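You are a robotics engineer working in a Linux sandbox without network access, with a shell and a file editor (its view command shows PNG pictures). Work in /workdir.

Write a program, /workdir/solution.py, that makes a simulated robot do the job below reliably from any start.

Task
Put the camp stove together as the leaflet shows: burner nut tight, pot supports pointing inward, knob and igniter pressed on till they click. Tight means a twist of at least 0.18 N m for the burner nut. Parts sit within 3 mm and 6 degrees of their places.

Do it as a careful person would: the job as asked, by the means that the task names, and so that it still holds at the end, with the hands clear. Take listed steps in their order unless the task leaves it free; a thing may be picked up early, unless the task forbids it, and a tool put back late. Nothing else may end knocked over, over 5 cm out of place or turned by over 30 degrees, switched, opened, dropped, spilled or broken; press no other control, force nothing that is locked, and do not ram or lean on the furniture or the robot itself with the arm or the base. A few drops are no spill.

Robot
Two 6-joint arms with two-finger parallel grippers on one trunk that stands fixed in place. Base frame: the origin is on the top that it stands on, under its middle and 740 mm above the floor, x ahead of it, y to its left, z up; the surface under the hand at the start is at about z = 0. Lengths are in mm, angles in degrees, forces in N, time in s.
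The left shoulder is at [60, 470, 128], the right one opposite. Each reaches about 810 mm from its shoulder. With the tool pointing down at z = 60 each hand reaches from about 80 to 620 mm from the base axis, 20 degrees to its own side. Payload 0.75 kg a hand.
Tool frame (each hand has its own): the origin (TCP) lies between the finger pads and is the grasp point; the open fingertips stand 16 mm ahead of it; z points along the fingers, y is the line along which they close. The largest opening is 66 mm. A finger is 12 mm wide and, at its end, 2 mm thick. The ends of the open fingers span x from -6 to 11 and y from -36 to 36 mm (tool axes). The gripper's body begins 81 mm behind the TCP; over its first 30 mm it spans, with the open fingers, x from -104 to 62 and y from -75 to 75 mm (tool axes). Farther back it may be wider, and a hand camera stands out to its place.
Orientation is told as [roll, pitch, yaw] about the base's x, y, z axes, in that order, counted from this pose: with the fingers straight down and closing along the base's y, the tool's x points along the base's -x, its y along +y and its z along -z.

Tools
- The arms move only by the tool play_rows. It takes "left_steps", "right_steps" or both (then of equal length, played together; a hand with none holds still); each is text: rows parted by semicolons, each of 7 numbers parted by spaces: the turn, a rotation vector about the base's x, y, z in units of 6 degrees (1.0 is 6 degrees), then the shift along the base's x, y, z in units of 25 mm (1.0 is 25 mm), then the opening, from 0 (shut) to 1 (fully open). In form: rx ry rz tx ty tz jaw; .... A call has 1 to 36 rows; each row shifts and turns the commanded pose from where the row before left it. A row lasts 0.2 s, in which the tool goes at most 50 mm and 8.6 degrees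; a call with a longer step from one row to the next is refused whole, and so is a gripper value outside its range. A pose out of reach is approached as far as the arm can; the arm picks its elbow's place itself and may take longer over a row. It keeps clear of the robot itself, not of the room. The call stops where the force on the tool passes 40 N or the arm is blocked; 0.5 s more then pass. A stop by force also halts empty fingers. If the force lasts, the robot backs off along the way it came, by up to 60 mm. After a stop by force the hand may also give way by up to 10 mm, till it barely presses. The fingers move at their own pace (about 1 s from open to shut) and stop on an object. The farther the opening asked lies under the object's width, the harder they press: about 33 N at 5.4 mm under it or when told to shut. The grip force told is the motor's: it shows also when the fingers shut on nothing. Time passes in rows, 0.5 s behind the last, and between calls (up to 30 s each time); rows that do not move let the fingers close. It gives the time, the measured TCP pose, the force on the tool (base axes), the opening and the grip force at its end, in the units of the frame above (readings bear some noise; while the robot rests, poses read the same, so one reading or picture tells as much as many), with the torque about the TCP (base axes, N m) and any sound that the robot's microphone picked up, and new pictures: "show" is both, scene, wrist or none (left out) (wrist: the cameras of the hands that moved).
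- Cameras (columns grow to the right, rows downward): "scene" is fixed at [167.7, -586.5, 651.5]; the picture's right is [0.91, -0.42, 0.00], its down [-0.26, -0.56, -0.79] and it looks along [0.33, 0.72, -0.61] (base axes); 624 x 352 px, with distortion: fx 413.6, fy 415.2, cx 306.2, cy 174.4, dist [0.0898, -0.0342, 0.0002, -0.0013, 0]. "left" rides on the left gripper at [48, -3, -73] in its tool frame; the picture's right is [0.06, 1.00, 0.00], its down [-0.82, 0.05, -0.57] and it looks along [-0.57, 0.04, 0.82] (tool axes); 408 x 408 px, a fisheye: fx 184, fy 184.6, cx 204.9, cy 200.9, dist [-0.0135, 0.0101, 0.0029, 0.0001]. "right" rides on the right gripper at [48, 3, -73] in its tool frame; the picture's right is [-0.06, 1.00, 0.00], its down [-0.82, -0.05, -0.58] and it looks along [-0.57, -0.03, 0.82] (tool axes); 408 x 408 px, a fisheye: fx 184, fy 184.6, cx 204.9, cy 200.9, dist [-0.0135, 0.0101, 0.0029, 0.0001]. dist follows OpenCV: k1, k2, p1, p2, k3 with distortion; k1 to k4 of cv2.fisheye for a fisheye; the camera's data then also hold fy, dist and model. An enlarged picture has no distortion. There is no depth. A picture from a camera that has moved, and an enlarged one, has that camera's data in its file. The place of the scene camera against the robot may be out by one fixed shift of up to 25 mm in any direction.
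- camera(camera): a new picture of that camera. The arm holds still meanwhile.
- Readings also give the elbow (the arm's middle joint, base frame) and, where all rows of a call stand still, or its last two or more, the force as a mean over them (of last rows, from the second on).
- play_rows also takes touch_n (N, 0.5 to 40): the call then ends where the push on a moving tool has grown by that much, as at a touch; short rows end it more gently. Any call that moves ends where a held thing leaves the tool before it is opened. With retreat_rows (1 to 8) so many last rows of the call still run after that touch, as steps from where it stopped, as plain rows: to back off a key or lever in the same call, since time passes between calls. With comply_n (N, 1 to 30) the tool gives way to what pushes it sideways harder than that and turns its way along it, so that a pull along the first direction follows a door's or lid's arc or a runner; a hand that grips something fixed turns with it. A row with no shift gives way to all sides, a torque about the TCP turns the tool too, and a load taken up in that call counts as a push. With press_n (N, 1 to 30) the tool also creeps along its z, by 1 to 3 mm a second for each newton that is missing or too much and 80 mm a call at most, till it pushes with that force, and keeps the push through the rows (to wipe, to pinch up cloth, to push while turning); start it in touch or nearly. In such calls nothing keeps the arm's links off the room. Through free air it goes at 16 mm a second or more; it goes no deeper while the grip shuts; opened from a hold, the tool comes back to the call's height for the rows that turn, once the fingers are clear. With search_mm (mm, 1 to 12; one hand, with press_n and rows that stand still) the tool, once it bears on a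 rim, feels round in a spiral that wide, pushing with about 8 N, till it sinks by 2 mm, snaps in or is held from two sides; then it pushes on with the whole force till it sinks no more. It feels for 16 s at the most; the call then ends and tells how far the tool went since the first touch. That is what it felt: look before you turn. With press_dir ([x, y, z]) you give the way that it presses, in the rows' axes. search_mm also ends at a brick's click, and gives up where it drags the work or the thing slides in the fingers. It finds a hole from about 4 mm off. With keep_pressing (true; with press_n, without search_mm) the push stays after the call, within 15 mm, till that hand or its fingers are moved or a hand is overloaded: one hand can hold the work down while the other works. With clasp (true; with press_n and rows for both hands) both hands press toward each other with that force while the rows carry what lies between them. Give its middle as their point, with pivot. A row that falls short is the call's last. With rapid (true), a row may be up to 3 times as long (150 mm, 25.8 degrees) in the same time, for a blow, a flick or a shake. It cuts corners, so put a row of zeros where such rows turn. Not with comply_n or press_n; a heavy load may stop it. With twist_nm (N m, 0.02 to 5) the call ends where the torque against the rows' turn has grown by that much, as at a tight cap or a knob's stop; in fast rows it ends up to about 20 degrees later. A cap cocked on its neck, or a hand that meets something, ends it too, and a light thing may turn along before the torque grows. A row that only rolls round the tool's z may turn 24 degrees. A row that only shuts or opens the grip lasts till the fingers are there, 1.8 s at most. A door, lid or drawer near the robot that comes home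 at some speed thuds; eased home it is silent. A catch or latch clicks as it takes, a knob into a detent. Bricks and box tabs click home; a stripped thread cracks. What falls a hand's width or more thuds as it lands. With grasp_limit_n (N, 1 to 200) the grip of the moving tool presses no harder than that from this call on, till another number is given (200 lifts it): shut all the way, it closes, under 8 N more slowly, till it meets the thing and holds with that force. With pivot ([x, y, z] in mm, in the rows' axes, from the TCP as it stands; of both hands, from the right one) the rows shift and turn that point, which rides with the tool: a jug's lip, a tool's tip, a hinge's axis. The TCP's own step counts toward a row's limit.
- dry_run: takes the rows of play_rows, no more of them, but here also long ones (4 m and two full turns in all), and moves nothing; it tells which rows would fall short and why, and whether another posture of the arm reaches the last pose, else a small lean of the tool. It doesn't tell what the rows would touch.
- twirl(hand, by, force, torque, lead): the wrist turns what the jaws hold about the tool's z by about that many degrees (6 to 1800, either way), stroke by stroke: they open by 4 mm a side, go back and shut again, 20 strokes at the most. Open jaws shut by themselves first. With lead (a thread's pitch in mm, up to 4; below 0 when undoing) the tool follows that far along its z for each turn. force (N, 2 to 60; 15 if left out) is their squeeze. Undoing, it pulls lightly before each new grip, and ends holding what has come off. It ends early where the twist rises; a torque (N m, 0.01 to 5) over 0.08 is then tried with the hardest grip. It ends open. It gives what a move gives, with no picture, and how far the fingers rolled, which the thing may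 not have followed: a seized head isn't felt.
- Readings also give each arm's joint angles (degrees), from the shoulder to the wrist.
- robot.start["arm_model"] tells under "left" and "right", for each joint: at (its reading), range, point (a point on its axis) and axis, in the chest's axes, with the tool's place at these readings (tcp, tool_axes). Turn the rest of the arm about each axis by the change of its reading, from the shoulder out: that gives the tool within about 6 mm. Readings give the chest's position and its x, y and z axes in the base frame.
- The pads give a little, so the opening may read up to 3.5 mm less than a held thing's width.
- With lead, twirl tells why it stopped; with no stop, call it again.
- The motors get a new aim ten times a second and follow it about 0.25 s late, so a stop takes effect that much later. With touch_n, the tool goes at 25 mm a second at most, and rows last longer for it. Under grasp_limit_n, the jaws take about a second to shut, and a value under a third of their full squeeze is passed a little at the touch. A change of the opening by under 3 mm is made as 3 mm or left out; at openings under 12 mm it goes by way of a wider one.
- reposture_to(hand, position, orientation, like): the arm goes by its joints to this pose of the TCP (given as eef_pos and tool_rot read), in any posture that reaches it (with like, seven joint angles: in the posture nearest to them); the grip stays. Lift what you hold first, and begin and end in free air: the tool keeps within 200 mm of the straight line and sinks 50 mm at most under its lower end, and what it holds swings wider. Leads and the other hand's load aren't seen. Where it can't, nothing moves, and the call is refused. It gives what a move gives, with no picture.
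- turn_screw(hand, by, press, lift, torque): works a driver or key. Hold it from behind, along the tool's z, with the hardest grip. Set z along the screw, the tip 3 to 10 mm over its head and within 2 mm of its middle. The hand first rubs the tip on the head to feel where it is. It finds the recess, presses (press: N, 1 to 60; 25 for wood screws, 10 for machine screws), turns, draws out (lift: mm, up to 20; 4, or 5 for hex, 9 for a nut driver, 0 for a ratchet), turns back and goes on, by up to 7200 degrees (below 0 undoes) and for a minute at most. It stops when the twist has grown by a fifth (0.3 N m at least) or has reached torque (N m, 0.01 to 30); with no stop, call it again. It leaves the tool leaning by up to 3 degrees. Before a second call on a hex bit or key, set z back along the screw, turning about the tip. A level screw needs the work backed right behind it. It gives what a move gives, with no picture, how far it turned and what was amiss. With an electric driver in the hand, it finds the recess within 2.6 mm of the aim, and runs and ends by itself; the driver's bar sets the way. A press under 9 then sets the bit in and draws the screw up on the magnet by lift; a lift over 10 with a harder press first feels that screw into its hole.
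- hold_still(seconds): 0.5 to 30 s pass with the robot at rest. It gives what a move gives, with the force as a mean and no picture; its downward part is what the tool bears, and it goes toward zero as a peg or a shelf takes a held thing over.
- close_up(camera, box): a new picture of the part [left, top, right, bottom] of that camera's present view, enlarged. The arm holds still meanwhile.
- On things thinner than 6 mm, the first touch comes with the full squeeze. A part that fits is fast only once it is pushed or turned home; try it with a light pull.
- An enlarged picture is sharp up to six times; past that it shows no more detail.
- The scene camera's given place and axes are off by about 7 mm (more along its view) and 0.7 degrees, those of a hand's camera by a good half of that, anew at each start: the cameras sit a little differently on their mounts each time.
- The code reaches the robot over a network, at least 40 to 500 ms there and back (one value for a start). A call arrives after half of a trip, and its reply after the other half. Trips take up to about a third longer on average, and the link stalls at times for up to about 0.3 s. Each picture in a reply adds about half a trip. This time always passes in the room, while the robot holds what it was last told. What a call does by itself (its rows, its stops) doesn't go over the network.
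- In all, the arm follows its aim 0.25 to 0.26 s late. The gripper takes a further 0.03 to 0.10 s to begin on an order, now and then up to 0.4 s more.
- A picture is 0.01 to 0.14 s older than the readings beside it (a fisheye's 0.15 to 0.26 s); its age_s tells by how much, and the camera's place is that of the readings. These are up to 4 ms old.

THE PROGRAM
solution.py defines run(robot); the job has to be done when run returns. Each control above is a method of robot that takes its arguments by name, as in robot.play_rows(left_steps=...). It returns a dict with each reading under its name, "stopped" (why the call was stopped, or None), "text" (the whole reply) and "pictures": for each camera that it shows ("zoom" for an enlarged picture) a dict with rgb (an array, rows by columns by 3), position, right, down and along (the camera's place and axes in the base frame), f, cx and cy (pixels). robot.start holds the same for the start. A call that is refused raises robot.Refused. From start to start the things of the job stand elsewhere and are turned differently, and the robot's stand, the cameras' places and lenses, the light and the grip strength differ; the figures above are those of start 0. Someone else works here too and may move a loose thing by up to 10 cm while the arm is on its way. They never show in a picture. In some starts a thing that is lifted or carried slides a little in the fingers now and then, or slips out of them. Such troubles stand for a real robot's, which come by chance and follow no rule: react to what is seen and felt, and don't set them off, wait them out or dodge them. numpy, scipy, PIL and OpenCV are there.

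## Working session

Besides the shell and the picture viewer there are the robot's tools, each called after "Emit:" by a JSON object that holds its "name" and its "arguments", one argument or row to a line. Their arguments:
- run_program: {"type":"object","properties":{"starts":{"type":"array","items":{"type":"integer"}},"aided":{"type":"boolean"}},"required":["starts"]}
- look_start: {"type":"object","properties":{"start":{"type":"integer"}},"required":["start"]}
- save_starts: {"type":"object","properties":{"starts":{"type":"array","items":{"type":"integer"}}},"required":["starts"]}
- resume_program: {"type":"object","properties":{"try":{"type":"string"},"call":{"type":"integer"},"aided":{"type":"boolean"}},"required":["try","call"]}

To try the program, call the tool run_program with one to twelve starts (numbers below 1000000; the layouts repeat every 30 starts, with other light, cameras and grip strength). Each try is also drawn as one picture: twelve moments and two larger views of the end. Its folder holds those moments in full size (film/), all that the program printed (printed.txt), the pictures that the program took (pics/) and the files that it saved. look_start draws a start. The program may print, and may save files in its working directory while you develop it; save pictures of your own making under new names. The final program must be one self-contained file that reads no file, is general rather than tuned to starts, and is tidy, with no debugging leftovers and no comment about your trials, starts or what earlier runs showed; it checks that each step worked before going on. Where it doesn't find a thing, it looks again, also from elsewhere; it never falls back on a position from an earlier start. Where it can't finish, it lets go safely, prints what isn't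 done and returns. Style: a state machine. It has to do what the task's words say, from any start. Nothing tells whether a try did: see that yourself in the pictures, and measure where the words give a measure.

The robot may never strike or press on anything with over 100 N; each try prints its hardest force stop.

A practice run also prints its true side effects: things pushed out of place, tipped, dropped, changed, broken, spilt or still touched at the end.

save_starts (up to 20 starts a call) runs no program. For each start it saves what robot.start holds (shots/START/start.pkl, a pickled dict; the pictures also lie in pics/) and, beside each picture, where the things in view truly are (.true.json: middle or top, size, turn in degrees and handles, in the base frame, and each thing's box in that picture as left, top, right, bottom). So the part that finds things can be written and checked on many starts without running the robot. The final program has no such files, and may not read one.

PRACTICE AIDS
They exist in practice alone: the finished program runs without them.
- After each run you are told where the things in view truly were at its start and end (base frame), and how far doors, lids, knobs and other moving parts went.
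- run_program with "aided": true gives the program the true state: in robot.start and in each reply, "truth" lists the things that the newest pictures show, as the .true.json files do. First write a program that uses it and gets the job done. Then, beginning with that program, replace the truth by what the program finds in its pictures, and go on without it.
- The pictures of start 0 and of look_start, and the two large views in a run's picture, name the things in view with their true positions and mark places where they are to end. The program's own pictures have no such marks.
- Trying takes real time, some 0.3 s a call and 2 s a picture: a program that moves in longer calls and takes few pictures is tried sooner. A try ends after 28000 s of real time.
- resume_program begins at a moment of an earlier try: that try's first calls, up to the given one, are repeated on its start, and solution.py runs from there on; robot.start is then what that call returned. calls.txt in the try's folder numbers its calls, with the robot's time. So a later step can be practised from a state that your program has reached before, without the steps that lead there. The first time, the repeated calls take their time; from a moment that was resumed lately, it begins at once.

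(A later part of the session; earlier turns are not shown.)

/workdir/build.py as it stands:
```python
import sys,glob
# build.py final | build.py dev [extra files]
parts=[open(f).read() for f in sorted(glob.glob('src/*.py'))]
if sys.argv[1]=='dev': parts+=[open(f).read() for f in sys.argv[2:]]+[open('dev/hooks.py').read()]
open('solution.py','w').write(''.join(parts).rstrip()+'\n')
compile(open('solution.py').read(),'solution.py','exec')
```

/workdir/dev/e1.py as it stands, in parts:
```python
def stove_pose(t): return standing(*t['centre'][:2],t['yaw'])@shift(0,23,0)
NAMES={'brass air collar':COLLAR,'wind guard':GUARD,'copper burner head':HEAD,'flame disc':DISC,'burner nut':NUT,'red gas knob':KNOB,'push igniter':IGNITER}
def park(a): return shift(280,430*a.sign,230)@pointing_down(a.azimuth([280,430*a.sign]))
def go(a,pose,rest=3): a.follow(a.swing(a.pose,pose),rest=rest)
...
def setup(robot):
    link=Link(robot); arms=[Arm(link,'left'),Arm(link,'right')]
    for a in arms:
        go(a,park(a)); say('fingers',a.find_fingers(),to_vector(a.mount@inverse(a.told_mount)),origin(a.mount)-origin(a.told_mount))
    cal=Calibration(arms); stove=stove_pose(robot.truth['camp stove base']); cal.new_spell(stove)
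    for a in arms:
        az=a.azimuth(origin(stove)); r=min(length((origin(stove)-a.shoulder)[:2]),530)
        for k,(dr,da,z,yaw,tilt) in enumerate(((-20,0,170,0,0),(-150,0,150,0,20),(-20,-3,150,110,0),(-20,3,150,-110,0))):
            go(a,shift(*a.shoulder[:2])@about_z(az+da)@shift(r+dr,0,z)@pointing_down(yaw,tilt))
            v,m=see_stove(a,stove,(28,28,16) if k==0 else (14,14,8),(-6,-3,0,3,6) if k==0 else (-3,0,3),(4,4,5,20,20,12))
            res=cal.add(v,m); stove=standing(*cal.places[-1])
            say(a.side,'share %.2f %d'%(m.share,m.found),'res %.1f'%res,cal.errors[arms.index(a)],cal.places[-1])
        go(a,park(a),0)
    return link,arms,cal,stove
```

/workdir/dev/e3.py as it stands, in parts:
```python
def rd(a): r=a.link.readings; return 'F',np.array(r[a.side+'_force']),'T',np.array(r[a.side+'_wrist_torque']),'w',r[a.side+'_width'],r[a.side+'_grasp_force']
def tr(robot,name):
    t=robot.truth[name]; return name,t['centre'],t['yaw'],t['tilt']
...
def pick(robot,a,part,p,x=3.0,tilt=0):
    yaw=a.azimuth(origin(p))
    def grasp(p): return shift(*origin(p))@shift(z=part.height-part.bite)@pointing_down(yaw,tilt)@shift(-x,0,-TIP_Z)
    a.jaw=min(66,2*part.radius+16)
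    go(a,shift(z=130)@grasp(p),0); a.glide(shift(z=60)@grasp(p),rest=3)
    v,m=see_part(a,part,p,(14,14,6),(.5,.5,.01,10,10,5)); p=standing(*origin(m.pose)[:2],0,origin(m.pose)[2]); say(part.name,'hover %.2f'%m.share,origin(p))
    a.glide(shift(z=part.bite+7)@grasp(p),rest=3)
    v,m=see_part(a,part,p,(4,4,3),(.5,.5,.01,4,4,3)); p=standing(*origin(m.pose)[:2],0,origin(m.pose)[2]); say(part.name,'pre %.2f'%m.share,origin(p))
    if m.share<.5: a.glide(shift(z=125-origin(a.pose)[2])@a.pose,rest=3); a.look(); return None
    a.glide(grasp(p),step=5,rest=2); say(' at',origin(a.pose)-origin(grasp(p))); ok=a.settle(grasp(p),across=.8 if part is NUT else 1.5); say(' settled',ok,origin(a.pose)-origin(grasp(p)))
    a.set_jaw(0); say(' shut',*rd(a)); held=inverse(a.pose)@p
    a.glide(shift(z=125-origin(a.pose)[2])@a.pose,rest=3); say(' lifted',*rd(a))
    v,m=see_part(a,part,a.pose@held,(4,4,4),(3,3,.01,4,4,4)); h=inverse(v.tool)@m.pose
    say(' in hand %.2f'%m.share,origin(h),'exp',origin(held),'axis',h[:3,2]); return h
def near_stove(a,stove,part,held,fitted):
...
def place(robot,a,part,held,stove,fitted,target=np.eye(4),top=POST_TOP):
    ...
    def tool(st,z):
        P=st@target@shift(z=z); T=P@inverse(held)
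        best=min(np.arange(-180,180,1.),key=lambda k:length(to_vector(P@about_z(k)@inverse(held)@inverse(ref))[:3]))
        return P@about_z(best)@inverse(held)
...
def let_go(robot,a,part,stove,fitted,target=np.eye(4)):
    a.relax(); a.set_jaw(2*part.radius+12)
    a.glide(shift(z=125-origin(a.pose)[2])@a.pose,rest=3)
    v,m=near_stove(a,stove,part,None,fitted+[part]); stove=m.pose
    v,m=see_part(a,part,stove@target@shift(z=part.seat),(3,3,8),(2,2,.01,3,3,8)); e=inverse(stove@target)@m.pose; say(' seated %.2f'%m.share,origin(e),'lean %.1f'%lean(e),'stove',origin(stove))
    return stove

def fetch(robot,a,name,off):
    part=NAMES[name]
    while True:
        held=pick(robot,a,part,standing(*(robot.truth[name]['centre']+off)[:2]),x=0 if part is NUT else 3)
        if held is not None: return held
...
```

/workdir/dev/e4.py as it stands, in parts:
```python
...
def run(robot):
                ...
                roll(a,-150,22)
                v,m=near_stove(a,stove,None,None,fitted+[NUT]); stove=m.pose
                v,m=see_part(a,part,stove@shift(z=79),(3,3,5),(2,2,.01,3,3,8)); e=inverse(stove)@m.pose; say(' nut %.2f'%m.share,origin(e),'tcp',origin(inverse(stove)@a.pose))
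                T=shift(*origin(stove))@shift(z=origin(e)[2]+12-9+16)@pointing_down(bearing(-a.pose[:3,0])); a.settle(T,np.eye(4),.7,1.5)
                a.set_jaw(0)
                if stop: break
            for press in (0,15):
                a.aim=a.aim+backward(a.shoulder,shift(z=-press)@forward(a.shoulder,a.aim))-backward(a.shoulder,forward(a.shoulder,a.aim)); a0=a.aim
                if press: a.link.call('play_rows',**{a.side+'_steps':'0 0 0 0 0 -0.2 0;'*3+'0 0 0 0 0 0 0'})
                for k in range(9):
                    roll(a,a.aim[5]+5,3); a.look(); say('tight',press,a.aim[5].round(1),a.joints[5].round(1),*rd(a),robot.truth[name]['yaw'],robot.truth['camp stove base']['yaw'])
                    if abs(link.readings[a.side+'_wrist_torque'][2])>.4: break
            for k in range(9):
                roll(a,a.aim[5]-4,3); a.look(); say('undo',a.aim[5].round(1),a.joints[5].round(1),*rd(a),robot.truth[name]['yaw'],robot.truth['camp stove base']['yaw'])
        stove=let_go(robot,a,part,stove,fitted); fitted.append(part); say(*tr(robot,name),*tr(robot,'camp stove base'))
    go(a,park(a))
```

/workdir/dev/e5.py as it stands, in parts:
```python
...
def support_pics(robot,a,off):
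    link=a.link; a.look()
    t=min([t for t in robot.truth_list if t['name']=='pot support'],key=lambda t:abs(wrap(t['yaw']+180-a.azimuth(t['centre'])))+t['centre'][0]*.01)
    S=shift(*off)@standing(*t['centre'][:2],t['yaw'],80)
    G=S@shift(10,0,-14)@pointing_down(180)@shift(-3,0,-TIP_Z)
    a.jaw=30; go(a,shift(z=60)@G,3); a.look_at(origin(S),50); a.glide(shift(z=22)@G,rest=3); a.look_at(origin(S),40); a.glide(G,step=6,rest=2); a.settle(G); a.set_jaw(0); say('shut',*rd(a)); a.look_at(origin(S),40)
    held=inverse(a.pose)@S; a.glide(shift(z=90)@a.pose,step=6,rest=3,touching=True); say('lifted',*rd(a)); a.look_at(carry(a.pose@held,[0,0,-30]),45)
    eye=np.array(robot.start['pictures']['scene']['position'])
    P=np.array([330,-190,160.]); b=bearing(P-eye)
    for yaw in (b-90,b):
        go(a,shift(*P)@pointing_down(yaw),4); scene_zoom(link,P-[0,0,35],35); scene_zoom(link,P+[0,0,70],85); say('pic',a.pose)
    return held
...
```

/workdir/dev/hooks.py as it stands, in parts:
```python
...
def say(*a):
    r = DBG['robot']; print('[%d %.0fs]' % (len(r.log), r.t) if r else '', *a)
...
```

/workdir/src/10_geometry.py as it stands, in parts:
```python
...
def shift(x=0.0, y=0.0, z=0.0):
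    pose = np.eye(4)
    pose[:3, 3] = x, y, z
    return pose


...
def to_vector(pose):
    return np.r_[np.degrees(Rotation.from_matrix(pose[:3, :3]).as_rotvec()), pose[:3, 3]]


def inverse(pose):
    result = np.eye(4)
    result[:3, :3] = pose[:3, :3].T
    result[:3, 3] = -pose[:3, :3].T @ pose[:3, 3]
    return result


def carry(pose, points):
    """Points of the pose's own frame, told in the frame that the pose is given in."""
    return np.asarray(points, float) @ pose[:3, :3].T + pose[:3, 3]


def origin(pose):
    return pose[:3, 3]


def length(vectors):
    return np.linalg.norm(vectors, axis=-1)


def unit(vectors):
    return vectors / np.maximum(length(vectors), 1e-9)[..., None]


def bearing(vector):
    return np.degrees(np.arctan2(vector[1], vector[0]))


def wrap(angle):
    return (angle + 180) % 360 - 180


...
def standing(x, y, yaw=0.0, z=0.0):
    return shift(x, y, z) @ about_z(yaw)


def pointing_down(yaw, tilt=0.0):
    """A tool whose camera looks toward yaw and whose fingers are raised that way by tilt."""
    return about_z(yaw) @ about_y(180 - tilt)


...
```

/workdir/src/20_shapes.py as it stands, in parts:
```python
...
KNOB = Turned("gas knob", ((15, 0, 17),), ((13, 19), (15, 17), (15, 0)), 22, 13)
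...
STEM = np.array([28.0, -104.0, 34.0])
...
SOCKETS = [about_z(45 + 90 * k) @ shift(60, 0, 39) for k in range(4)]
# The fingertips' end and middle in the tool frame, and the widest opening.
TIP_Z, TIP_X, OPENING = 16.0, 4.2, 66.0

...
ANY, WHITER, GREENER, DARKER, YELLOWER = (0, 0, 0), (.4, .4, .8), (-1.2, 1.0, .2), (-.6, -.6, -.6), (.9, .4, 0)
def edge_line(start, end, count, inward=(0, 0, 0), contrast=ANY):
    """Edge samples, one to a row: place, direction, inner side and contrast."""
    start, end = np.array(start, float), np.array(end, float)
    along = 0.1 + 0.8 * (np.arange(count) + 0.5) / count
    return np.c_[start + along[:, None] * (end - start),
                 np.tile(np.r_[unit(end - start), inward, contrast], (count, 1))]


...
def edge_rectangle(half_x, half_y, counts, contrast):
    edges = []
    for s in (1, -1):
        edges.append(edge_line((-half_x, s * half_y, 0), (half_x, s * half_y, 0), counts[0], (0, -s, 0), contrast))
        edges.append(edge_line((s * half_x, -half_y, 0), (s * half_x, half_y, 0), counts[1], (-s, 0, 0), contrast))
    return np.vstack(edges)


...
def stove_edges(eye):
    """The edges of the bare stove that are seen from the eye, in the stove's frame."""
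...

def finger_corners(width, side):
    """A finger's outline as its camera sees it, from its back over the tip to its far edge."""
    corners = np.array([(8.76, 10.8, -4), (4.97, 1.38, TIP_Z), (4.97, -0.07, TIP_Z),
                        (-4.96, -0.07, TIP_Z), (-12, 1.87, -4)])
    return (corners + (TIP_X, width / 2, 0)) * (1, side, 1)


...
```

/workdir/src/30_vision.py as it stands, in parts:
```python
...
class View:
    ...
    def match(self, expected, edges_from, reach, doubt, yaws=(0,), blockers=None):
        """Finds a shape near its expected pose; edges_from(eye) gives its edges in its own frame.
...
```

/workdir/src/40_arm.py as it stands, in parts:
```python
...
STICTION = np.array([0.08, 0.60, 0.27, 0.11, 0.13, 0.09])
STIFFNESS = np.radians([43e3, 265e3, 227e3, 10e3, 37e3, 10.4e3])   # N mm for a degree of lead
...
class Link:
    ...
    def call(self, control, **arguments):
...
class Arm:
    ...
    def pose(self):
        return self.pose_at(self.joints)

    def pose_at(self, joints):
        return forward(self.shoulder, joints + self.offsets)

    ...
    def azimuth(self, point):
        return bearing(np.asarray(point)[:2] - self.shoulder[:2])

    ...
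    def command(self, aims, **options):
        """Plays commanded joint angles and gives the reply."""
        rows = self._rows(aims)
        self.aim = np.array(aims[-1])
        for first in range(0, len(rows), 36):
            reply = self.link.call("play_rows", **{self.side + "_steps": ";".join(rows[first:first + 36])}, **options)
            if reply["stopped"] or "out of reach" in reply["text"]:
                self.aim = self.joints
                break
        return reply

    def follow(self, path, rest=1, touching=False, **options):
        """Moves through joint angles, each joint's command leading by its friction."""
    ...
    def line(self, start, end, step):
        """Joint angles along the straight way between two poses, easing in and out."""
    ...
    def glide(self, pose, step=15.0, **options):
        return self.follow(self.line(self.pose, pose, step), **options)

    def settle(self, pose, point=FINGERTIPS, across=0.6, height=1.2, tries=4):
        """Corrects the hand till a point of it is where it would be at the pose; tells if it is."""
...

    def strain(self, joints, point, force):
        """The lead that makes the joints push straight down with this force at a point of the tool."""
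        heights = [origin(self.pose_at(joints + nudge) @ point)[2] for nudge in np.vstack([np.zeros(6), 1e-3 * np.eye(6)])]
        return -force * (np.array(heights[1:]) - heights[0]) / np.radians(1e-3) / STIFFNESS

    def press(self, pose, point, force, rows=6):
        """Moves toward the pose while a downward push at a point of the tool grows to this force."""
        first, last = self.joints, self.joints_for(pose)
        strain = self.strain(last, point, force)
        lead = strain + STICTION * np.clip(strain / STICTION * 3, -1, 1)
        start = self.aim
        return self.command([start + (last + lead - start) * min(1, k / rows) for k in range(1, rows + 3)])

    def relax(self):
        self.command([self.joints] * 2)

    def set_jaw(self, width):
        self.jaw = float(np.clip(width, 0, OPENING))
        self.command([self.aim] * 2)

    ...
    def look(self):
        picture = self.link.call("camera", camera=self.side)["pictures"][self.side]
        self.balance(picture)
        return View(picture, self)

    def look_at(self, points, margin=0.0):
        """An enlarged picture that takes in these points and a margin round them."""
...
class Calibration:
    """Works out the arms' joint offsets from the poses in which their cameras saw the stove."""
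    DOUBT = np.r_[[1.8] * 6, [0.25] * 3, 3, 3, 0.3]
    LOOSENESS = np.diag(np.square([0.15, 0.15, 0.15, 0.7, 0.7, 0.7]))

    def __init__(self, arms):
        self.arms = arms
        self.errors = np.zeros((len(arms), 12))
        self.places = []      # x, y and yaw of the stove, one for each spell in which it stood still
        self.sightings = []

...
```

View /workdir/t/m.png

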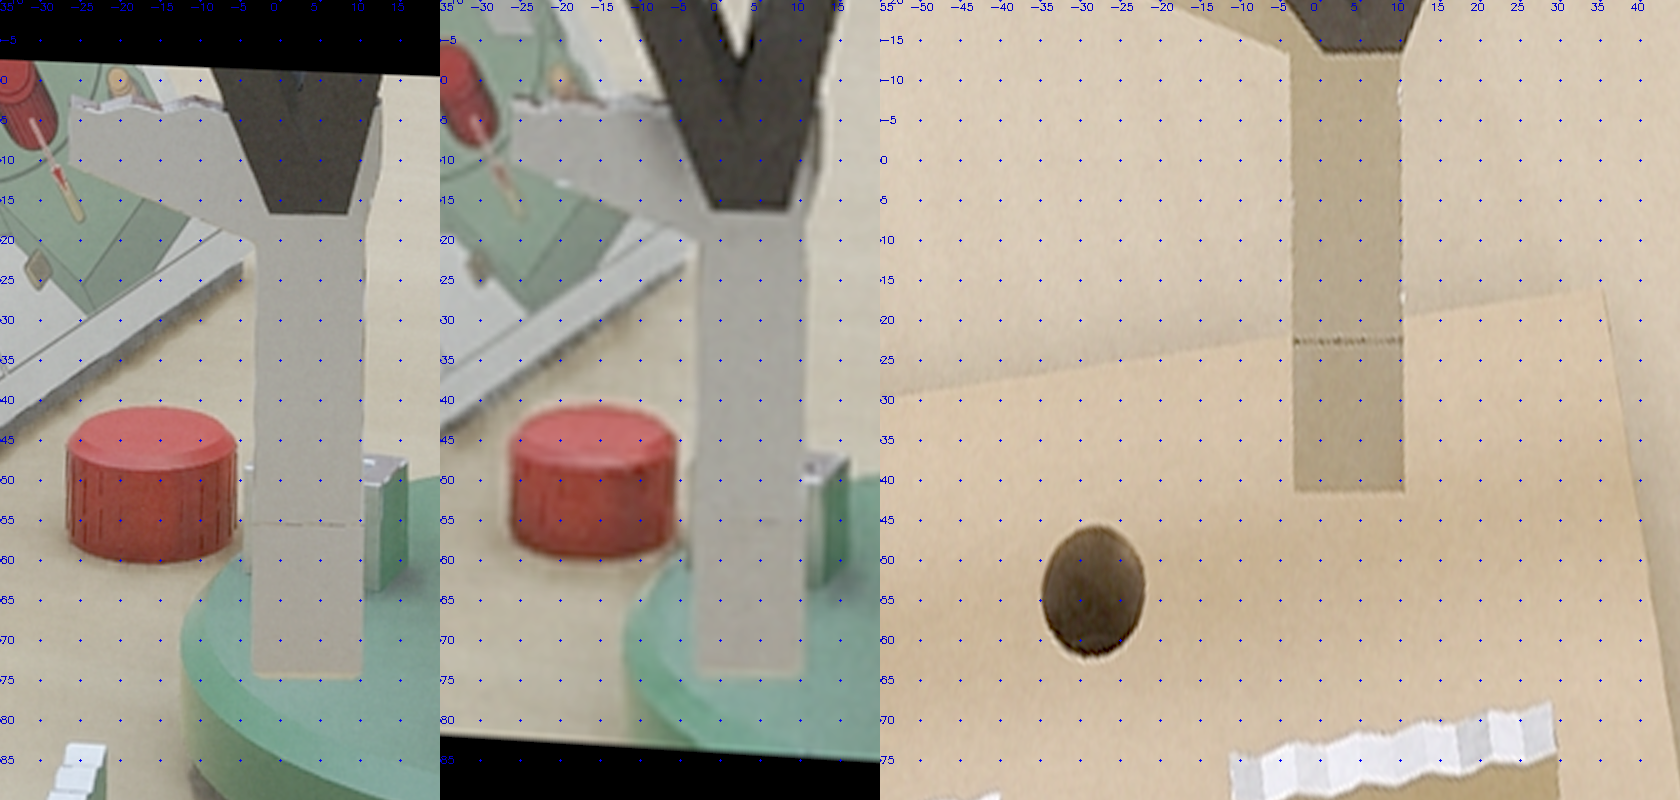

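View /workdir/t/m2.png

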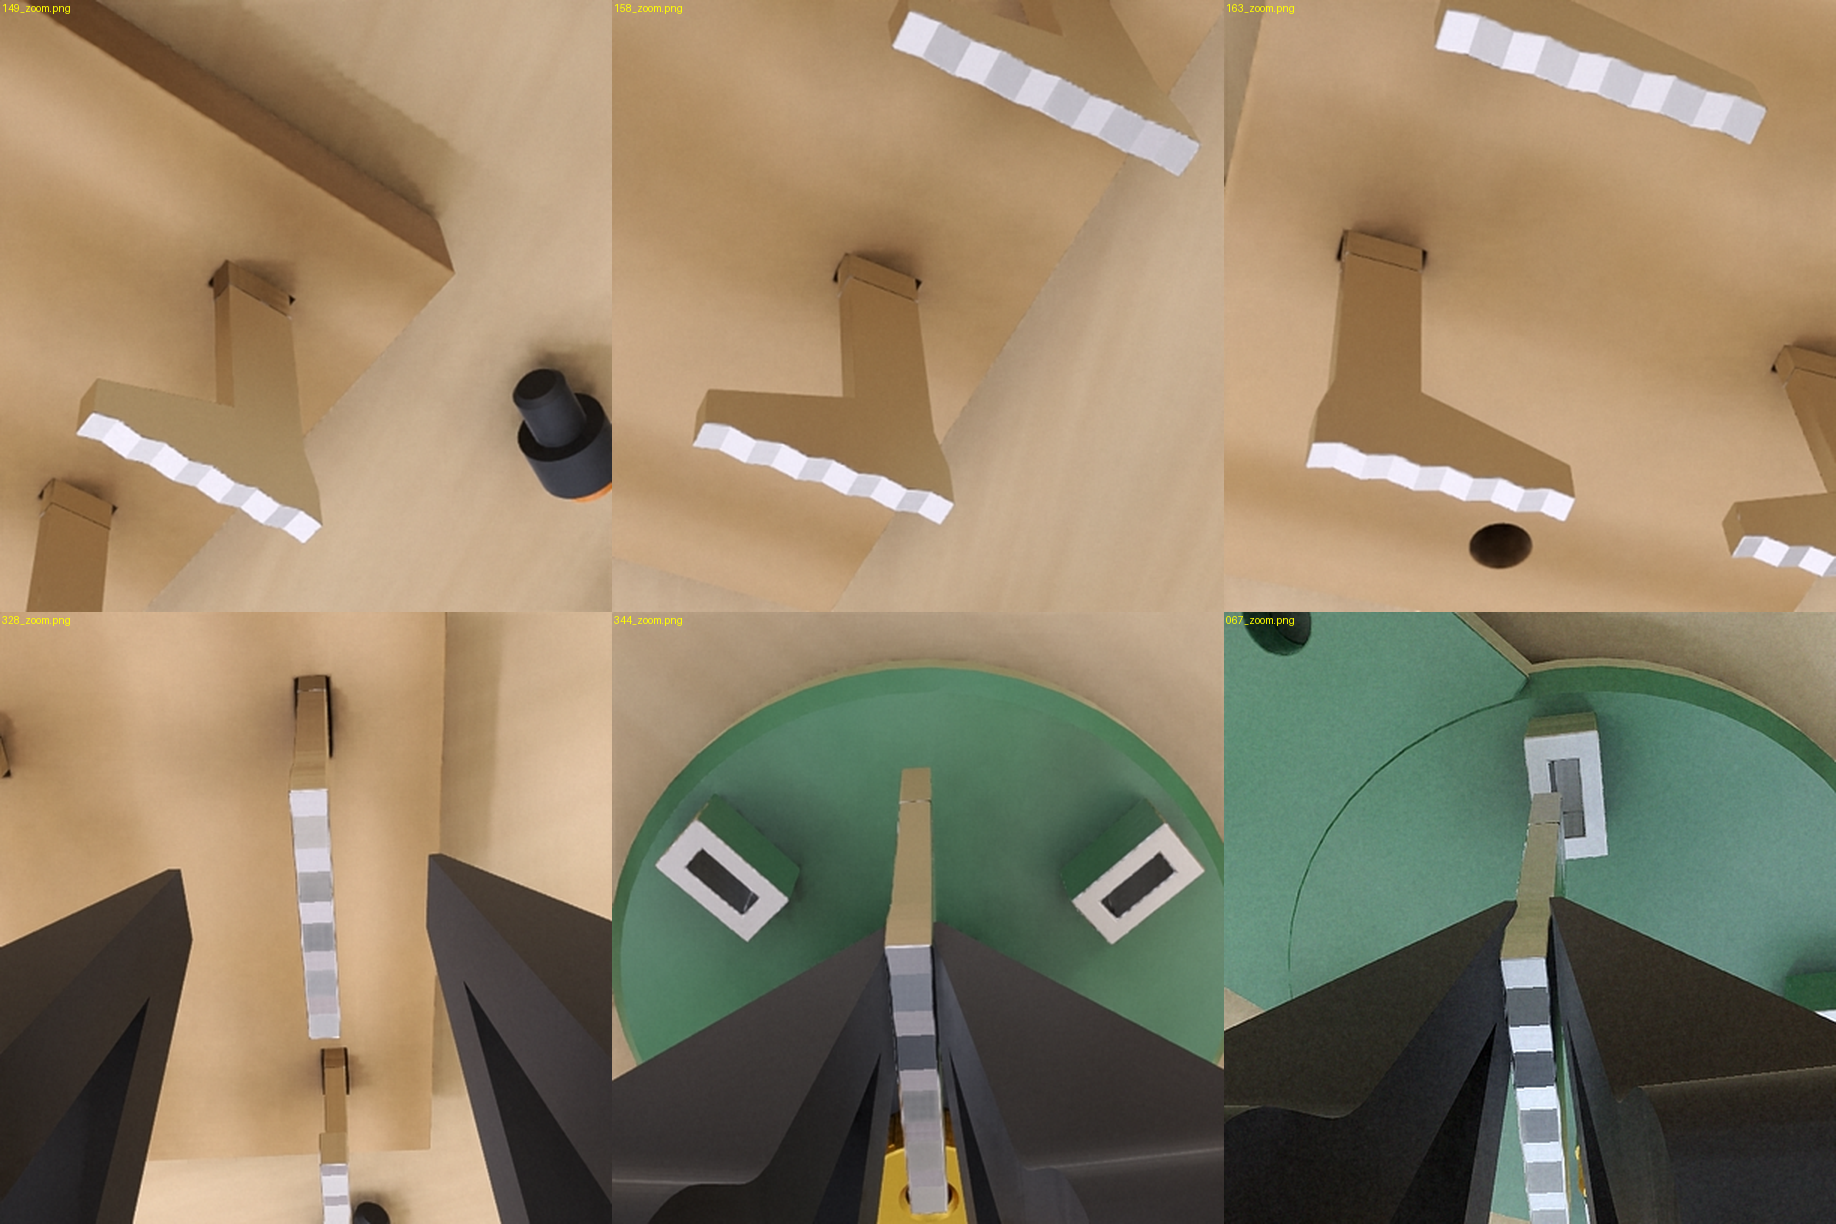

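```bash
cd /workdir && python3 - <<'EOF'
s=open('src/20_shapes.py').read()
s=s.replace("TIP_Z, TIP_X, OPENING = 16.0, 4.2, 66.0","TIP_Z, TIP_X, OPENING = 16.0, 3.5, 66.0")
s=s.replace("def finger_corners(",'''def support_edges(eye):
    """The edges of a pot support that are seen from above and outside, in its frame."""
    bluer = (-0.8, 0, 1.3)
    ridge = [(10 - 4 * k, 74 - 1.5 * (k % 2)) for k in range(11)]
    edges = [edge_line((x, -2.5, z), (x, 2.5, z), 2) for x, z in ridge[1:-1]]
    edges += [edge_line((x, -2.5, z), (x, 2.5, z), 6, (-x, 0, 0), bluer) for x, z in (ridge[0], ridge[-1])]
    edges.append(edge_line((7, -2.5, 0), (7, 2.5, 0), 8))
    for y in (2.5, -2.5):
        edges += [edge_line((a[0], y, a[1]), (b[0], y, b[1]), 3, (0, -y, 0), bluer) for a, b in zip(ridge, ridge[1:])]
        edges += [edge_line((7, y, 0), (7, y, 50), 20), edge_line((10, y, 66), (10, y, 74), 4)]
    edges = np.vstack(edges)
    edges[:, 6:9] = unit(edges[:, 6:9])
    return edges


def finger_corners(''')
open('src/20_shapes.py','w').write(s)
s=open('src/40_arm.py').read()
s=s.replace("DOUBT = np.r_[[1.8] * 6, [0.25] * 3, 3, 3, 0.3]","DOUBT = np.r_[[1.8] * 6, [0.25] * 3, 0.7, 0.7, 0.3]")
i=s.index("    def strain("); j=s.index("    def press(")
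s=s[:i]+'''    def rates(self, joints, point):
        """How far a point of the tool goes along x, y and z for a degree of each joint."""
        places = np.array([origin(self.pose_at(joints + nudge) @ point) for nudge in 1e-3 * np.eye(6)])
        return (places - origin(self.pose_at(joints) @ point)).T / 1e-3

    def strain(self, joints, point, force):
        """The lead that makes the joints push straight down with this force at a point of the tool."""
        return -force * np.degrees(self.rates(joints, point)[2]) / STIFFNESS

    def trim(self, point, place, across, tries=4):
        """Brings a point of the tool over a place with the joints that move most finely."""
        fine = np.array([0.5, 0, 0, 0.5, 1, 0])
        for _ in range(tries):
            miss = (place - origin(self.pose @ point))[:2]
            if length(miss) < across:
                break
            self.follow([self.joints + fine * (np.linalg.pinv(self.rates(self.joints, point)[:2] * fine) @ miss)], rest=2)

'''+s[j:]
open('src/40_arm.py','w').write(s)
EOF
cat > dev/e6.py <<'EOF'
def see_support(a,S,reach,doubt,yaws=(0,),lo=0):
    v=a.look_at(carry(S,[[7,0,lo],[10,0,74],[-30,0,74]]),6+reach[0])
    return v,v.match(S,lambda eye:(lambda e:e[e[:,2]>=lo])(support_edges(eye)),reach,doubt,yaws,())
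def get_support(robot,a,t,off):
    S=shift(*off)@standing(*t['centre'][:2],t['yaw'],6)@shift(10,0,0)
    def G(S): return standing(*origin(S)[:2],bearing(S[:3,0]),origin(S)[2])@shift(0,0,74-16)@pointing_down(180)@shift(-TIP_X,0,-TIP_Z)
    a.jaw=24; go(a,shift(z=70)@G(S),0); a.glide(shift(z=24)@G(S),rest=3)
    v,m=see_support(a,S,(10,10,5),(.5,.5,3,8,8,4),(-4,0,4),21); say('support %.2f'%m.share,to_vector(inverse(S)@m.pose)); S=m.pose
    a.glide(G(S),step=6,rest=2); a.settle(G(S),across=.8); a.set_jaw(0); held=inverse(a.pose)@S
    a.glide(shift(z=20)@a.pose,step=3,rest=0,touching=True); a.glide(shift(z=145-origin(a.pose)[2])@a.pose,rest=3)
    v,m=see_support(a,a.pose@held,(2,2,2),(.7,2,.7,2,1,2)); h=inverse(v.tool)@m.pose; say('in hand %.2f'%m.share,to_vector(inverse(held)@h),origin(h),*rd(a)); return h
def measure(a,stove,held,k):
    bl=[(a.pose@held@shift(x,0,0),4,0,74) for x in (-4,0,4)]
    v=a.look_at(carry(stove,stove_edges(np.array([0,0,300.]))[:,:3])); m=v.match(stove,stove_edges,(3,3,3),(2,2,3,6,6,6),(0,),bl); stove=m.pose; sh=m.share
    v=a.look_at(np.vstack([carry(a.pose@held,[[7,0,0],[10,0,74],[-20,0,74]]),carry(stove@SOCKETS[k],[[14,0,0]])]),4)
    n=v.match(v.tool@held,support_edges,(1,1,1),(.5,1,.5,1,.5,1),(0,),()); held=inverse(v.tool)@n.pose
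    sock=np.vstack([edge_rectangle(12,7,(14,10),WHITER),edge_rectangle(7.35,2.8,(8,5),-np.array(WHITER))])
    q=v.match(stove@SOCKETS[k],lambda eye:sock,(1,1,1),(.1,.1,.3,1,1,.3),(0,),bl)
    return stove,held,q.pose,(sh,n.share,q.share,to_vector(inverse(stove@SOCKETS[k])@q.pose)[3:])
def sink(a,held,depth):
    d=np.zeros(6); d[1]=-depth/a.rates(a.joints,held)[2,1]+STICTION[1]; q=a.joints
    a.command([q+d*k/4 for k in (0,1,2,3,4,4,4)])
def run(robot):
    link,arms,cal,stove=setup(robot)
    off=np.r_[origin(stove)[:2]-origin(stove_pose(robot.truth['camp stove base']))[:2],0]
    a=arms[1]; a.look(); sup=[t for t in robot.truth_list if t['name']=='pot support']
    sup.sort(key=lambda t:abs(wrap(t['yaw']+180-a.azimuth(t['centre']))))
    ks=sorted(range(4),key=lambda k:length((origin(stove@SOCKETS[k])-a.shoulder)[:2]))
    for t,k,offs in zip(sup,ks,([(0,0),(0,.3),(0,-.3),(0,.6),(0,-.6),(0,1),(0,-1),(0,1.6),(0,0)],[(0,0),(.4,0),(-.4,0),(.8,0),(-.8,0),(1.4,0),(-1.4,0),(0,0),(0,0)])):
        held=get_support(robot,a,t,off); K=stove@SOCKETS[k]
        go(a,K@shift(z=60)@inverse(held),0); a.glide(K@shift(z=8)@inverse(held),rest=3); stove,held,K,info=measure(a,stove,held,k); say('first',*info)
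        for dx,dy in offs:
            a.glide(K@shift(dx,dy,2.5)@inverse(held),step=3,rest=2,touching=True); a.settle(K@shift(dx,dy,2.5)@inverse(held),held,1.5,1.0)
            for i in range(3):
                r=a.rates(a.joints,held)[:,1]; goal=carry(K,(dx,dy,0)); goal=goal+r/r[2]*(origin(a.pose@held)[2]-goal[2])
                n0=len(robot.log); a.trim(held,goal,.15); n1=len(robot.log); a.relax(); stove,held,K,info=measure(a,stove,held,k)
                P=a.pose@held; e=to_vector(inverse(K)@shift(*(-r/r[2]*(origin(P)[2]-origin(K)[2])))@P)
                say('  aim',(dx,dy),'trims',n1-n0,'lands',e,'h %.1f'%(origin(P)[2]-origin(K)[2]),'%.2f %.2f %.2f'%info[:3],info[3],origin(held))
                if length(e[3:5]-(dx,dy))<.2: break
            sink(a,held,origin(P)[2]-origin(K)[2]+5); e=to_vector(inverse(K)@a.pose@held); say('SINK',(dx,dy),e,*rd(a))
        if e[5]<-2:
            a.follow(a.line(a.pose,K@shift(z=-17)@inverse(held),3),touching=True); say('down',to_vector(inverse(K)@a.pose@held),*rd(a))
            a.press(K@shift(z=-19)@inverse(held),held,6); say('press',to_vector(inverse(K)@a.pose@held),*rd(a))
        else:
            a.relax(); r=link.call('play_rows',right_steps=';'.join(['0 0 0 0 0 0 0']*3),press_n=8,search_mm=2); say('search',to_vector(inverse(K)@a.pose@held),*rd(a)); a.aim=a.joints
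        a.relax(); a.set_jaw(20); a.glide(shift(z=60)@a.pose,rest=2); a.look(); say([(t['centre'],t['yaw'],t['tilt']) for t in robot.truth_list if t['name']=='pot support'],tr(robot,'camp stove base'))
    go(a,park(a)); a=arms[0]; name='red gas knob'; part=KNOB
    held=fetch(robot,a,name,off); tg=shift(*STEM[:2]); stove,tool=place(robot,a,dataclasses.replace(KNOB,seat=27),held,stove,[],tg,34)
    for f in (3,8,13,18,23,28):
        a.press(tool(stove,origin(inverse(stove)@a.pose@held)[2]-1),held,f); a.look(); say('press',f,to_vector(inverse(stove@tg)@a.pose@held),*rd(a),tr(robot,name))
    let_go(robot,a,part,stove,[],tg); say(tr(robot,name)); go(a,park(a))
import dataclasses
EOF
python3 build.py dev dev/e1.py dev/e3.py dev/e6.py
```

```text
(no output)
```

Emit:
{"name": "run_program", "arguments": {
  "starts": [10],
  "aided": true
}}

```text
start 10: the program ran to its end; ended at 708 s after 513 calls; force stops 0; side effects: none; picture: runs/010_start10/film.png
truly, at the start (base frame, mm): camp stove base middle [278.0, -55.0, 43.0], turned -93.0 degrees; brass air collar middle [210.0, 123.0, 9.0], turned 30.0 degrees; wind guard middle [267.0, 248.0, 7.0], turned -18.0 degrees; copper burner head middle [393.0, 109.0, 12.0], turned -79.0 degrees; flame disc middle [173.0, 313.0, 5.0], turned 63.0 degrees; pot support middle [146.0, -297.0, 43.0], turned 109.0 degrees; pot support middle [167.0, -361.0, 43.0], turned -71.0 degrees; pot support middle [207.0, -276.0, 43.0], turned 109.0 degrees; pot support middle [229.0, -340.0, 43.0], turned -71.0 degrees; burner nut middle [447.0, 150.0, 6.0], turned -29.0 degrees; red gas knob middle [140.0, 98.0, 10.0], turned 38.0 degrees; push igniter middle [367.0, -282.0, 10.0], turned -135.0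 degrees; slotted wooden block middle [218.0, -308.0, 10.0], turned -71.0 degrees; leaflet middle [610.0, -115.0, 133.0], turned -86.0 degrees
truly, at the end (base frame, mm): camp stove base middle [278.0, -55.0, 43.0], turned -93.0 degrees; brass air collar middle [210.0, 123.0, 9.0], turned 30.0 degrees; wind guard middle [267.0, 248.0, 7.0], turned -18.0 degrees; copper burner head middle [393.0, 109.0, 12.0], turned -79.0 degrees; flame disc middle [173.0, 313.0, 5.0], turned 63.0 degrees; pot support middle [145.0, -296.0, 43.0], turned 108.0 degrees; pot support middle [265.0, -90.0, 61.0], turned -140.0 degrees; pot support middle [207.0, -276.0, 43.0], turned 108.0 degrees; pot support middle [335.0, -93.0, 61.0], turned -48.0 degrees; burner nut middle [447.0, 150.0, 6.0], turned -29.0 degrees; red gas knob middle [196.0, -79.0, 31.0], turned 45.0 degrees; push igniter middle [367.0, -282.0, 10.0], turned -135.0 degrees; slotted wooden block middle [218.0, -308.0, 10.0], turned -72.0 degrees; spare gas cartridge middle [650.0, -570.0, 51.0], turned -69.0 degrees
.07 -0.1 ] [ 5.79 -0.17 71.11]
[472 618s] SINK (0, 0) [-0.06  0.05 -0.19  0.5   0.41 -1.79] F [-0.5 -0.5  1.1] T [-0.17  0.13 -0.02] w 4.2 33.2
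[474 638s]    <play_rows> None the right tool went since the first touch: [0.2, 0.2, -0.4]
[474 638s] search [  1.14   0.59   0.19  -0.53   3.79 -14.79] F [-5.7 -5.8 15.3] T [-0.47  0.36 -0.14] w 4.5 32.7
[478 643s] [([145.0, -296.0, 43.0], 108.0, 0), ([265.0, -90.0, 61.0], -140.0, 0), ([207.0, -276.0, 43.0], 108.0, 0), ([335.0, -93.0, 61.0], -48.0, 2)] ('camp stove base', [278.0, -55.0, 43.0], -93.0, 0)
[482 655s] gas knob hover 0.86 [143.86  97.43  -1.  ]
[484 658s] gas knob pre 0.82 [143.87  97.54  -1.06]
[485 661s]  at [-0.01  0.23 -0.27]
[485 661s]  settled True [-0.01  0.23 -0.27]
[486 662s]  shut F [-0.1  0.1  7. ] T [ 0.25 -0.07  0.01] w 28.2 33.1
[487 666s]  lifted F [-1.1 -1.4 -3.9] T [-0.2   0.02  0.  ] w 28.2 32.7
[488 666s]  in hand 0.82 [ 3.27 -0.43 18.42] exp [ 2.41 -0.14 18.83] axis [ 0. -0. -1.]
[490 670s]  stove 0.93 146 [305.56 -57.7   -0.09] [-0.1  -0.15] 0.16557682245718333
[492 674s]  near 0.77 110 [-2.56 -1.13 32.19] lean 0.5 stove [305.37 -57.26   0.27] lean 0.2
[494 676s]  near 0.79 110 [ 0.09 -0.59 39.47] lean 0.2 stove [305.96 -57.11   0.02] lean 0.2
[495 679s]  entered [ 1.93 -0.08 33.36] F [-3.6 10.3  5.6] T [-0.06  0.09  0.01] w 28.2 33.1
[497 682s] press 3 [  0.54   0.35 104.87  -1.03  -0.13  25.95] F [-2.8 11.1 -0.7] T [-0.15  0.   -0.03] w 28.2 33.2 ('red gas knob', [196.0, -79.0, 37.0], 49.0, 2)
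[499 684s] press 8 [  0.39   0.04 104.89  -0.52  -0.04  21.34] F [ 0.8 -5.5 11.2] T [0.13 0.04 0.  ] w 28.2 33.1 ('red gas knob', [196.0, -79.0, 32.0], 49.0, 2)
[501 687s] press 13 [  0.14  -0.48 104.81  -0.38   0.04  21.02] F [ 1.7 -5.1 19.3] T [0.21 0.17 0.01] w 28.2 33.0 ('red gas knob', [196.0, -79.0, 32.0], 49.0, 2)
[502 690s]    <play_rows> None heard: snap
[503 690s] press 18 [  0.24  -0.27 105.11  -0.72  -0.12  20.13] F [ 0.1 -0.9 22.8] T [0.18 0.13 0.05] w 27.9 33.2 ('red gas knob', [196.0, -79.0, 31.0], 48.0, 0)
[505 693s] press 23 [  0.14  -0.48 105.11  -0.77   0.11  19.52] F [-2.8  8.9 25.2] T [-0.03 -0.07  0.01] w 27.9 32.6 ('red gas knob', [196.0, -79.0, 31.0], 45.0, 0)
[507 696s] press 28 [  0.24  -0.53 105.22  -0.87  -0.07  18.31] F [ 1.1 -5.7 36.5] T [0.15 0.24 0.03] w 27.9 33.5 ('red gas knob', [196.0, -79.0, 31.0], 45.0, 0)
[512 702s]  seated 0.87 [ 0.19  0.14 21.04] lean 0.5 stove [305.64 -57.51  -0.17]
[512 702s] ('red gas knob', [196.0, -79.0, 31.0], 45.0, 0)
cpu 17 s
```

```bash
cd /workdir && python3 - <<'EOF'
L=open('runs/010_start10/printed.txt').read().split('\n')
for i,l in enumerate(L[10:],10):
    if 'SINK' in l: print(L[i-1][:150]); print(l[:100])
    elif ' aim ' not in l and 'knob' not in l and i<len(L)-22: print(l[:170])
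EOF
```

```text
[26 72s] support 0.84 [-0.03 -0.12 -0.23 -1.32 -1.   -1.51]
[31 81s] in hand 0.77 [ 0.35 -0.34 -0.18  1.22 -0.09  1.26] [ 5.05 -0.4  72.64] F [ 0.7  0.1 -4.4] T [ 0.11 -0.18  0.  ] w 4.2 33.0
[35 87s] first 0.7826684684347553 0.8252753588895333 0.8789999985209405 [-0.05  0.05 -0.11]
[58 113s]   aim (0, 0) trims 4 lands [-0.28  0.01 -0.31 -1.04 -0.19 -0.  ] h 1.5 0.78 0.80 0.88 [-0.2   0.08 -0.07] [ 4.93 -0.14 73.03]
[59 116s] SINK (0, 0) [-0.29  0.11 -0.42 -2.23 -0.55  1.04] F [-2.2 -3.4  9.3] T [-0.12  0.09  0.01]
[83 142s]   aim (0, 0.3) trims 4 lands [-0.17  0.44 -0.02  0.08 -0.99  0.  ] h 3.9 0.78 0.85 0.84 [-0.09  0.06 -0.07] [ 4.97 -0.17 72.97]
[84 145s] SINK (0, 0.3) [-0.14 -0.06 -0.01  0.83 -1.46  1.36] F [-2.8 -4.8  9.8] T [ 0.08 -0.02 -0.0
[109 172s]   aim (0, -0.3) trims 4 lands [-0.27  0.13 -0.16 -0.43 -0.46 -0.  ] h 3.6 0.78 0.82 0.87 [-0.2   0.02 -0.09] [ 4.96 -0.09 73.07]
[110 175s] SINK (0, -0.3) [-0.24 -0.27 -0.16 -0.6  -0.95  0.01] F [-1.8 -1.8  7. ] T [-0.09  0.09 -0
[132 198s]   aim (0, 0.6) trims 4 lands [-0.59  0.45 -0.01 -0.02  0.22 -0.  ] h 5.2 0.78 0.80 0.88 [-0.11  0.08 -0.07] [ 5.02 -0.1  73.03]
[133 201s] SINK (0, 0.6) [-0.33 -0.44 -0.22  0.25 -0.16 -2.86] F [-0.4 -1.6  1.5] T [-0.09  0.07 -0.
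[155 224s]   aim (0, -0.6) trims 4 lands [-0.17  0.81 -0.22 -1.39 -1.37  0.  ] h 5.7 0.78 0.85 0.85 [-0.17  0.02 -0.12] [ 5.03 -0.18 72.93]
[156 228s] SINK (0, -0.6) [ 0.41 -0.45 -0.22  0.2  -0.07 -2.79] F [-1.5 -3.1  0.1] T [ 0.   -0.03  0
[178 251s]   aim (0, 1) trims 4 lands [-0.22  0.26 -0.14  0.18  0.78 -0.  ] h 4.2 0.78 0.84 0.83 [-0.16  0.17 -0.14] [ 4.63 -0.2  73.2 ]
[179 254s] SINK (0, 1) [-0.18 -0.34 -0.15 -0.18 -0.24 -1.3 ] F [0.3 1.  2.9] T [-0.17  0.15  0.  ] w
[201 277s]   aim (0, -1) trims 4 lands [-0.39  0.51 -0.29  0.23 -0.63  0.  ] h 6.5 0.77 0.82 0.87 [-0.16  0.02 -0.07] [ 4.67 -0.14 72.94]
[202 280s] SINK (0, -1) [-0.01 -0.67 -0.4   0.51 -0.17 -3.51] F [-0.7 -2.5  1.7] T [-0.03  0.02 -0.0
[224 303s]   aim (0, 1.6) trims 4 lands [-0.13 -0.15  0.22  0.44  2.62 -0.  ] h 4.3 0.81 0.90 0.85 [-0.19  0.04 -0.04] [ 4.69 -0.19 73.08]
[225 306s] SINK (0, 1.6) [-0.02 -0.24  0.2  -1.51  2.    0.96] F [-1.5 -1.9  7. ] T [-0.06  0.06  0.
[249 332s]   aim (0, 0) trims 4 lands [ 0.1   0.22 -0.45  0.44  0.25 -0.  ] h 2.7 0.79 0.81 0.85 [-0.12  0.13 -0.14] [ 4.75 -0.18 72.96]
[250 335s] SINK (0, 0) [ 0.22 -0.07 -0.45  0.29  0.21  0.34] F [-0.6  0.7  4.6] T [-0.17  0.08 -0.06
[252 355s]    <play_rows> None the right tool went since the first touch: [0.0, 0.2, -0.2]
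[252 355s] search [ -0.02   1.38  -1.51  -2.16  -0.47 -15.18] F [ 3.   4.8 11.4] T [-0.13  0.12  0.02] w 4.2 33.0
[256 360s] [([146.0, -297.0, 43.0], 109.0, 0), ([265.0, -90.0, 61.0], -140.0, 0), ([207.0, -276.0, 43.0], 109.0, 0), ([229.0, -340.0, 43.0], -71.0, 0)] ('camp stove base'
[259 366s] support 0.83 [-0.11 -0.13 -0.25 -1.17 -1.93 -1.45]
[265 377s] in hand 0.70 [ 0.29 -0.9  -0.44  0.98 -0.01  0.22] [ 5.34 -0.38 72.42] F [ 0.5  0.4 -5. ] T [ 0.17 -0.17  0.  ] w 4.2 33.0
[269 382s] first 0.7100833626176851 0.7888757225141786 0.8539513419008392 [-0.07 -0.03 -0.1 ]
[291 406s]   aim (0, 0) trims 4 lands [-0.19  0.55  0.27  0.34 -0.25 -0.  ] h 5.9 0.71 0.76 0.89 [-0.1  -0.13 -0.11] [ 5.62 -0.16 71.23]
[292 409s] SINK (0, 0) [-1.48  0.37  0.24  0.44 -0.72 -4.56] F [-2.9 -4.9  0.5] T [ 0.06  0.02 -0.03
[316 436s]   aim (0.4, 0) trims 4 lands [ 0.55  0.03 -0.02  0.52 -0.14  0.  ] h 6.8 0.72 0.80 0.91 [-0.07 -0.12 -0.11] [ 5.6  -0.08 71.17]
[317 439s] SINK (0.4, 0) [ 0.35 -0.09 -0.04  0.39  2.22  1.56] F [-3.  -3.4  8. ] T [-0.05 -0.03 -0.
[341 464s]   aim (-0.4, 0) trims 4 lands [ 0.18 -0.16  0.13 -0.42 -0.03  0.  ] h 5.1 0.72 0.76 0.86 [-0.16  0.01 -0.13] [ 5.61 -0.07 71.2 ]
[342 468s] SINK (-0.4, 0) [-0.71 -0.31  0.1   0.18 -0.49 -2.44] F [-0.7 -1.1  1.9] T [-0.05  0.06 -0
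[368 496s]   aim (0.8, 0) trims 4 lands [-0.4  -0.81 -0.68  1.96 -2.5  -0.  ] h 2.3 0.69 0.87 0.90 [-0.12 -0.11 -0.1 ] [ 6.15 -0.11 70.94]
[369 499s] SINK (0.8, 0) [-0.69 -0.73 -0.5   1.24 -0.95 -2.19] F [-2.8 -3.5  0.4] T [ 0.13 -0.12  0.
[391 523s]   aim (-0.8, 0) trims 4 lands [ 0.04  0.52  0.33 -0.79  0.2  -0.  ] h 5.2 0.71 0.74 0.88 [-0.08 -0.07 -0.11] [ 5.75 -0.12 71.28]
[392 526s] SINK (-0.8, 0) [-0.84  0.27  0.31  0.29 -0.01 -2.08] F [-1.3 -1.4  2.1] T [-0.13  0.12 -0
[400 534s]   aim (1.4, 0) trims 4 lands [ 0.18  0.17  0.04  1.39 -0.05  0.  ] h 4.1 0.68 0.76 0.92 [-0.1  -0.07 -0.12] [ 5.87 -0.17 71.24]
[401 537s] SINK (1.4, 0) [-0.01  0.05  0.13  1.3   1.1   0.74] F [-5.4 -6.7  4.3] T [ 0.04  0.   -0.
[423 560s]   aim (-1.4, 0) trims 4 lands [ 0.06 -0.16  0.71 -2.05  0.69 -0.  ] h 7.5 0.70 0.71 0.84 [ 0.03  0.   -0.13] [ 5.78  0.   71.43]
[424 563s] SINK (-1.4, 0) [-0.93 -0.32  0.7  -2.03  0.57  1.52] F [-3.1 -5.   5.2] T [-0.05  0.08  0
[446 586s]   aim (0, 0) trims 4 lands [ 0.19  0.02 -0.14 -0.24 -0.31 -0.  ] h 6.7 0.70 0.82 0.89 [-0.03 -0.03 -0.13] [ 5.84 -0.11 71.23]
[447 590s] SINK (0, 0) [-0.79 -0.44 -0.06  0.45 -0.14 -1.92] F [ 0.1 -0.8  1. ] T [-0.08  0.15 -0.04
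[471 615s]   aim (0, 0) trims 4 lands [ 0.43  0.19 -0.27  0.5  -0.45 -0.  ] h 4.2 0.72 0.74 0.93 [-0.11 -0.07 -0.1 ] [ 5.79 -0.17 71.11]
[472 618s] SINK (0, 0) [-0.06  0.05 -0.19  0.5   0.41 -1.79] F [-0.5 -0.5  1.1] T [-0.17  0.13 -0.02
[474 638s]    <play_rows> None the right tool went since the first touch: [0.2, 0.2, -0.4]
[474 638s] search [  1.14   0.59   0.19  -0.53   3.79 -14.79] F [-5.7 -5.8 15.3] T [-0.47  0.36 -0.14] w 4.5 32.7
[478 643s] [([145.0, -296.0, 43.0], 108.0, 0), ([265.0, -90.0, 61.0], -140.0, 0), ([207.0, -276.0, 43.0], 108.0, 0), ([335.0, -93.0, 61.0], -48.0, 2)] ('camp stove base',
```

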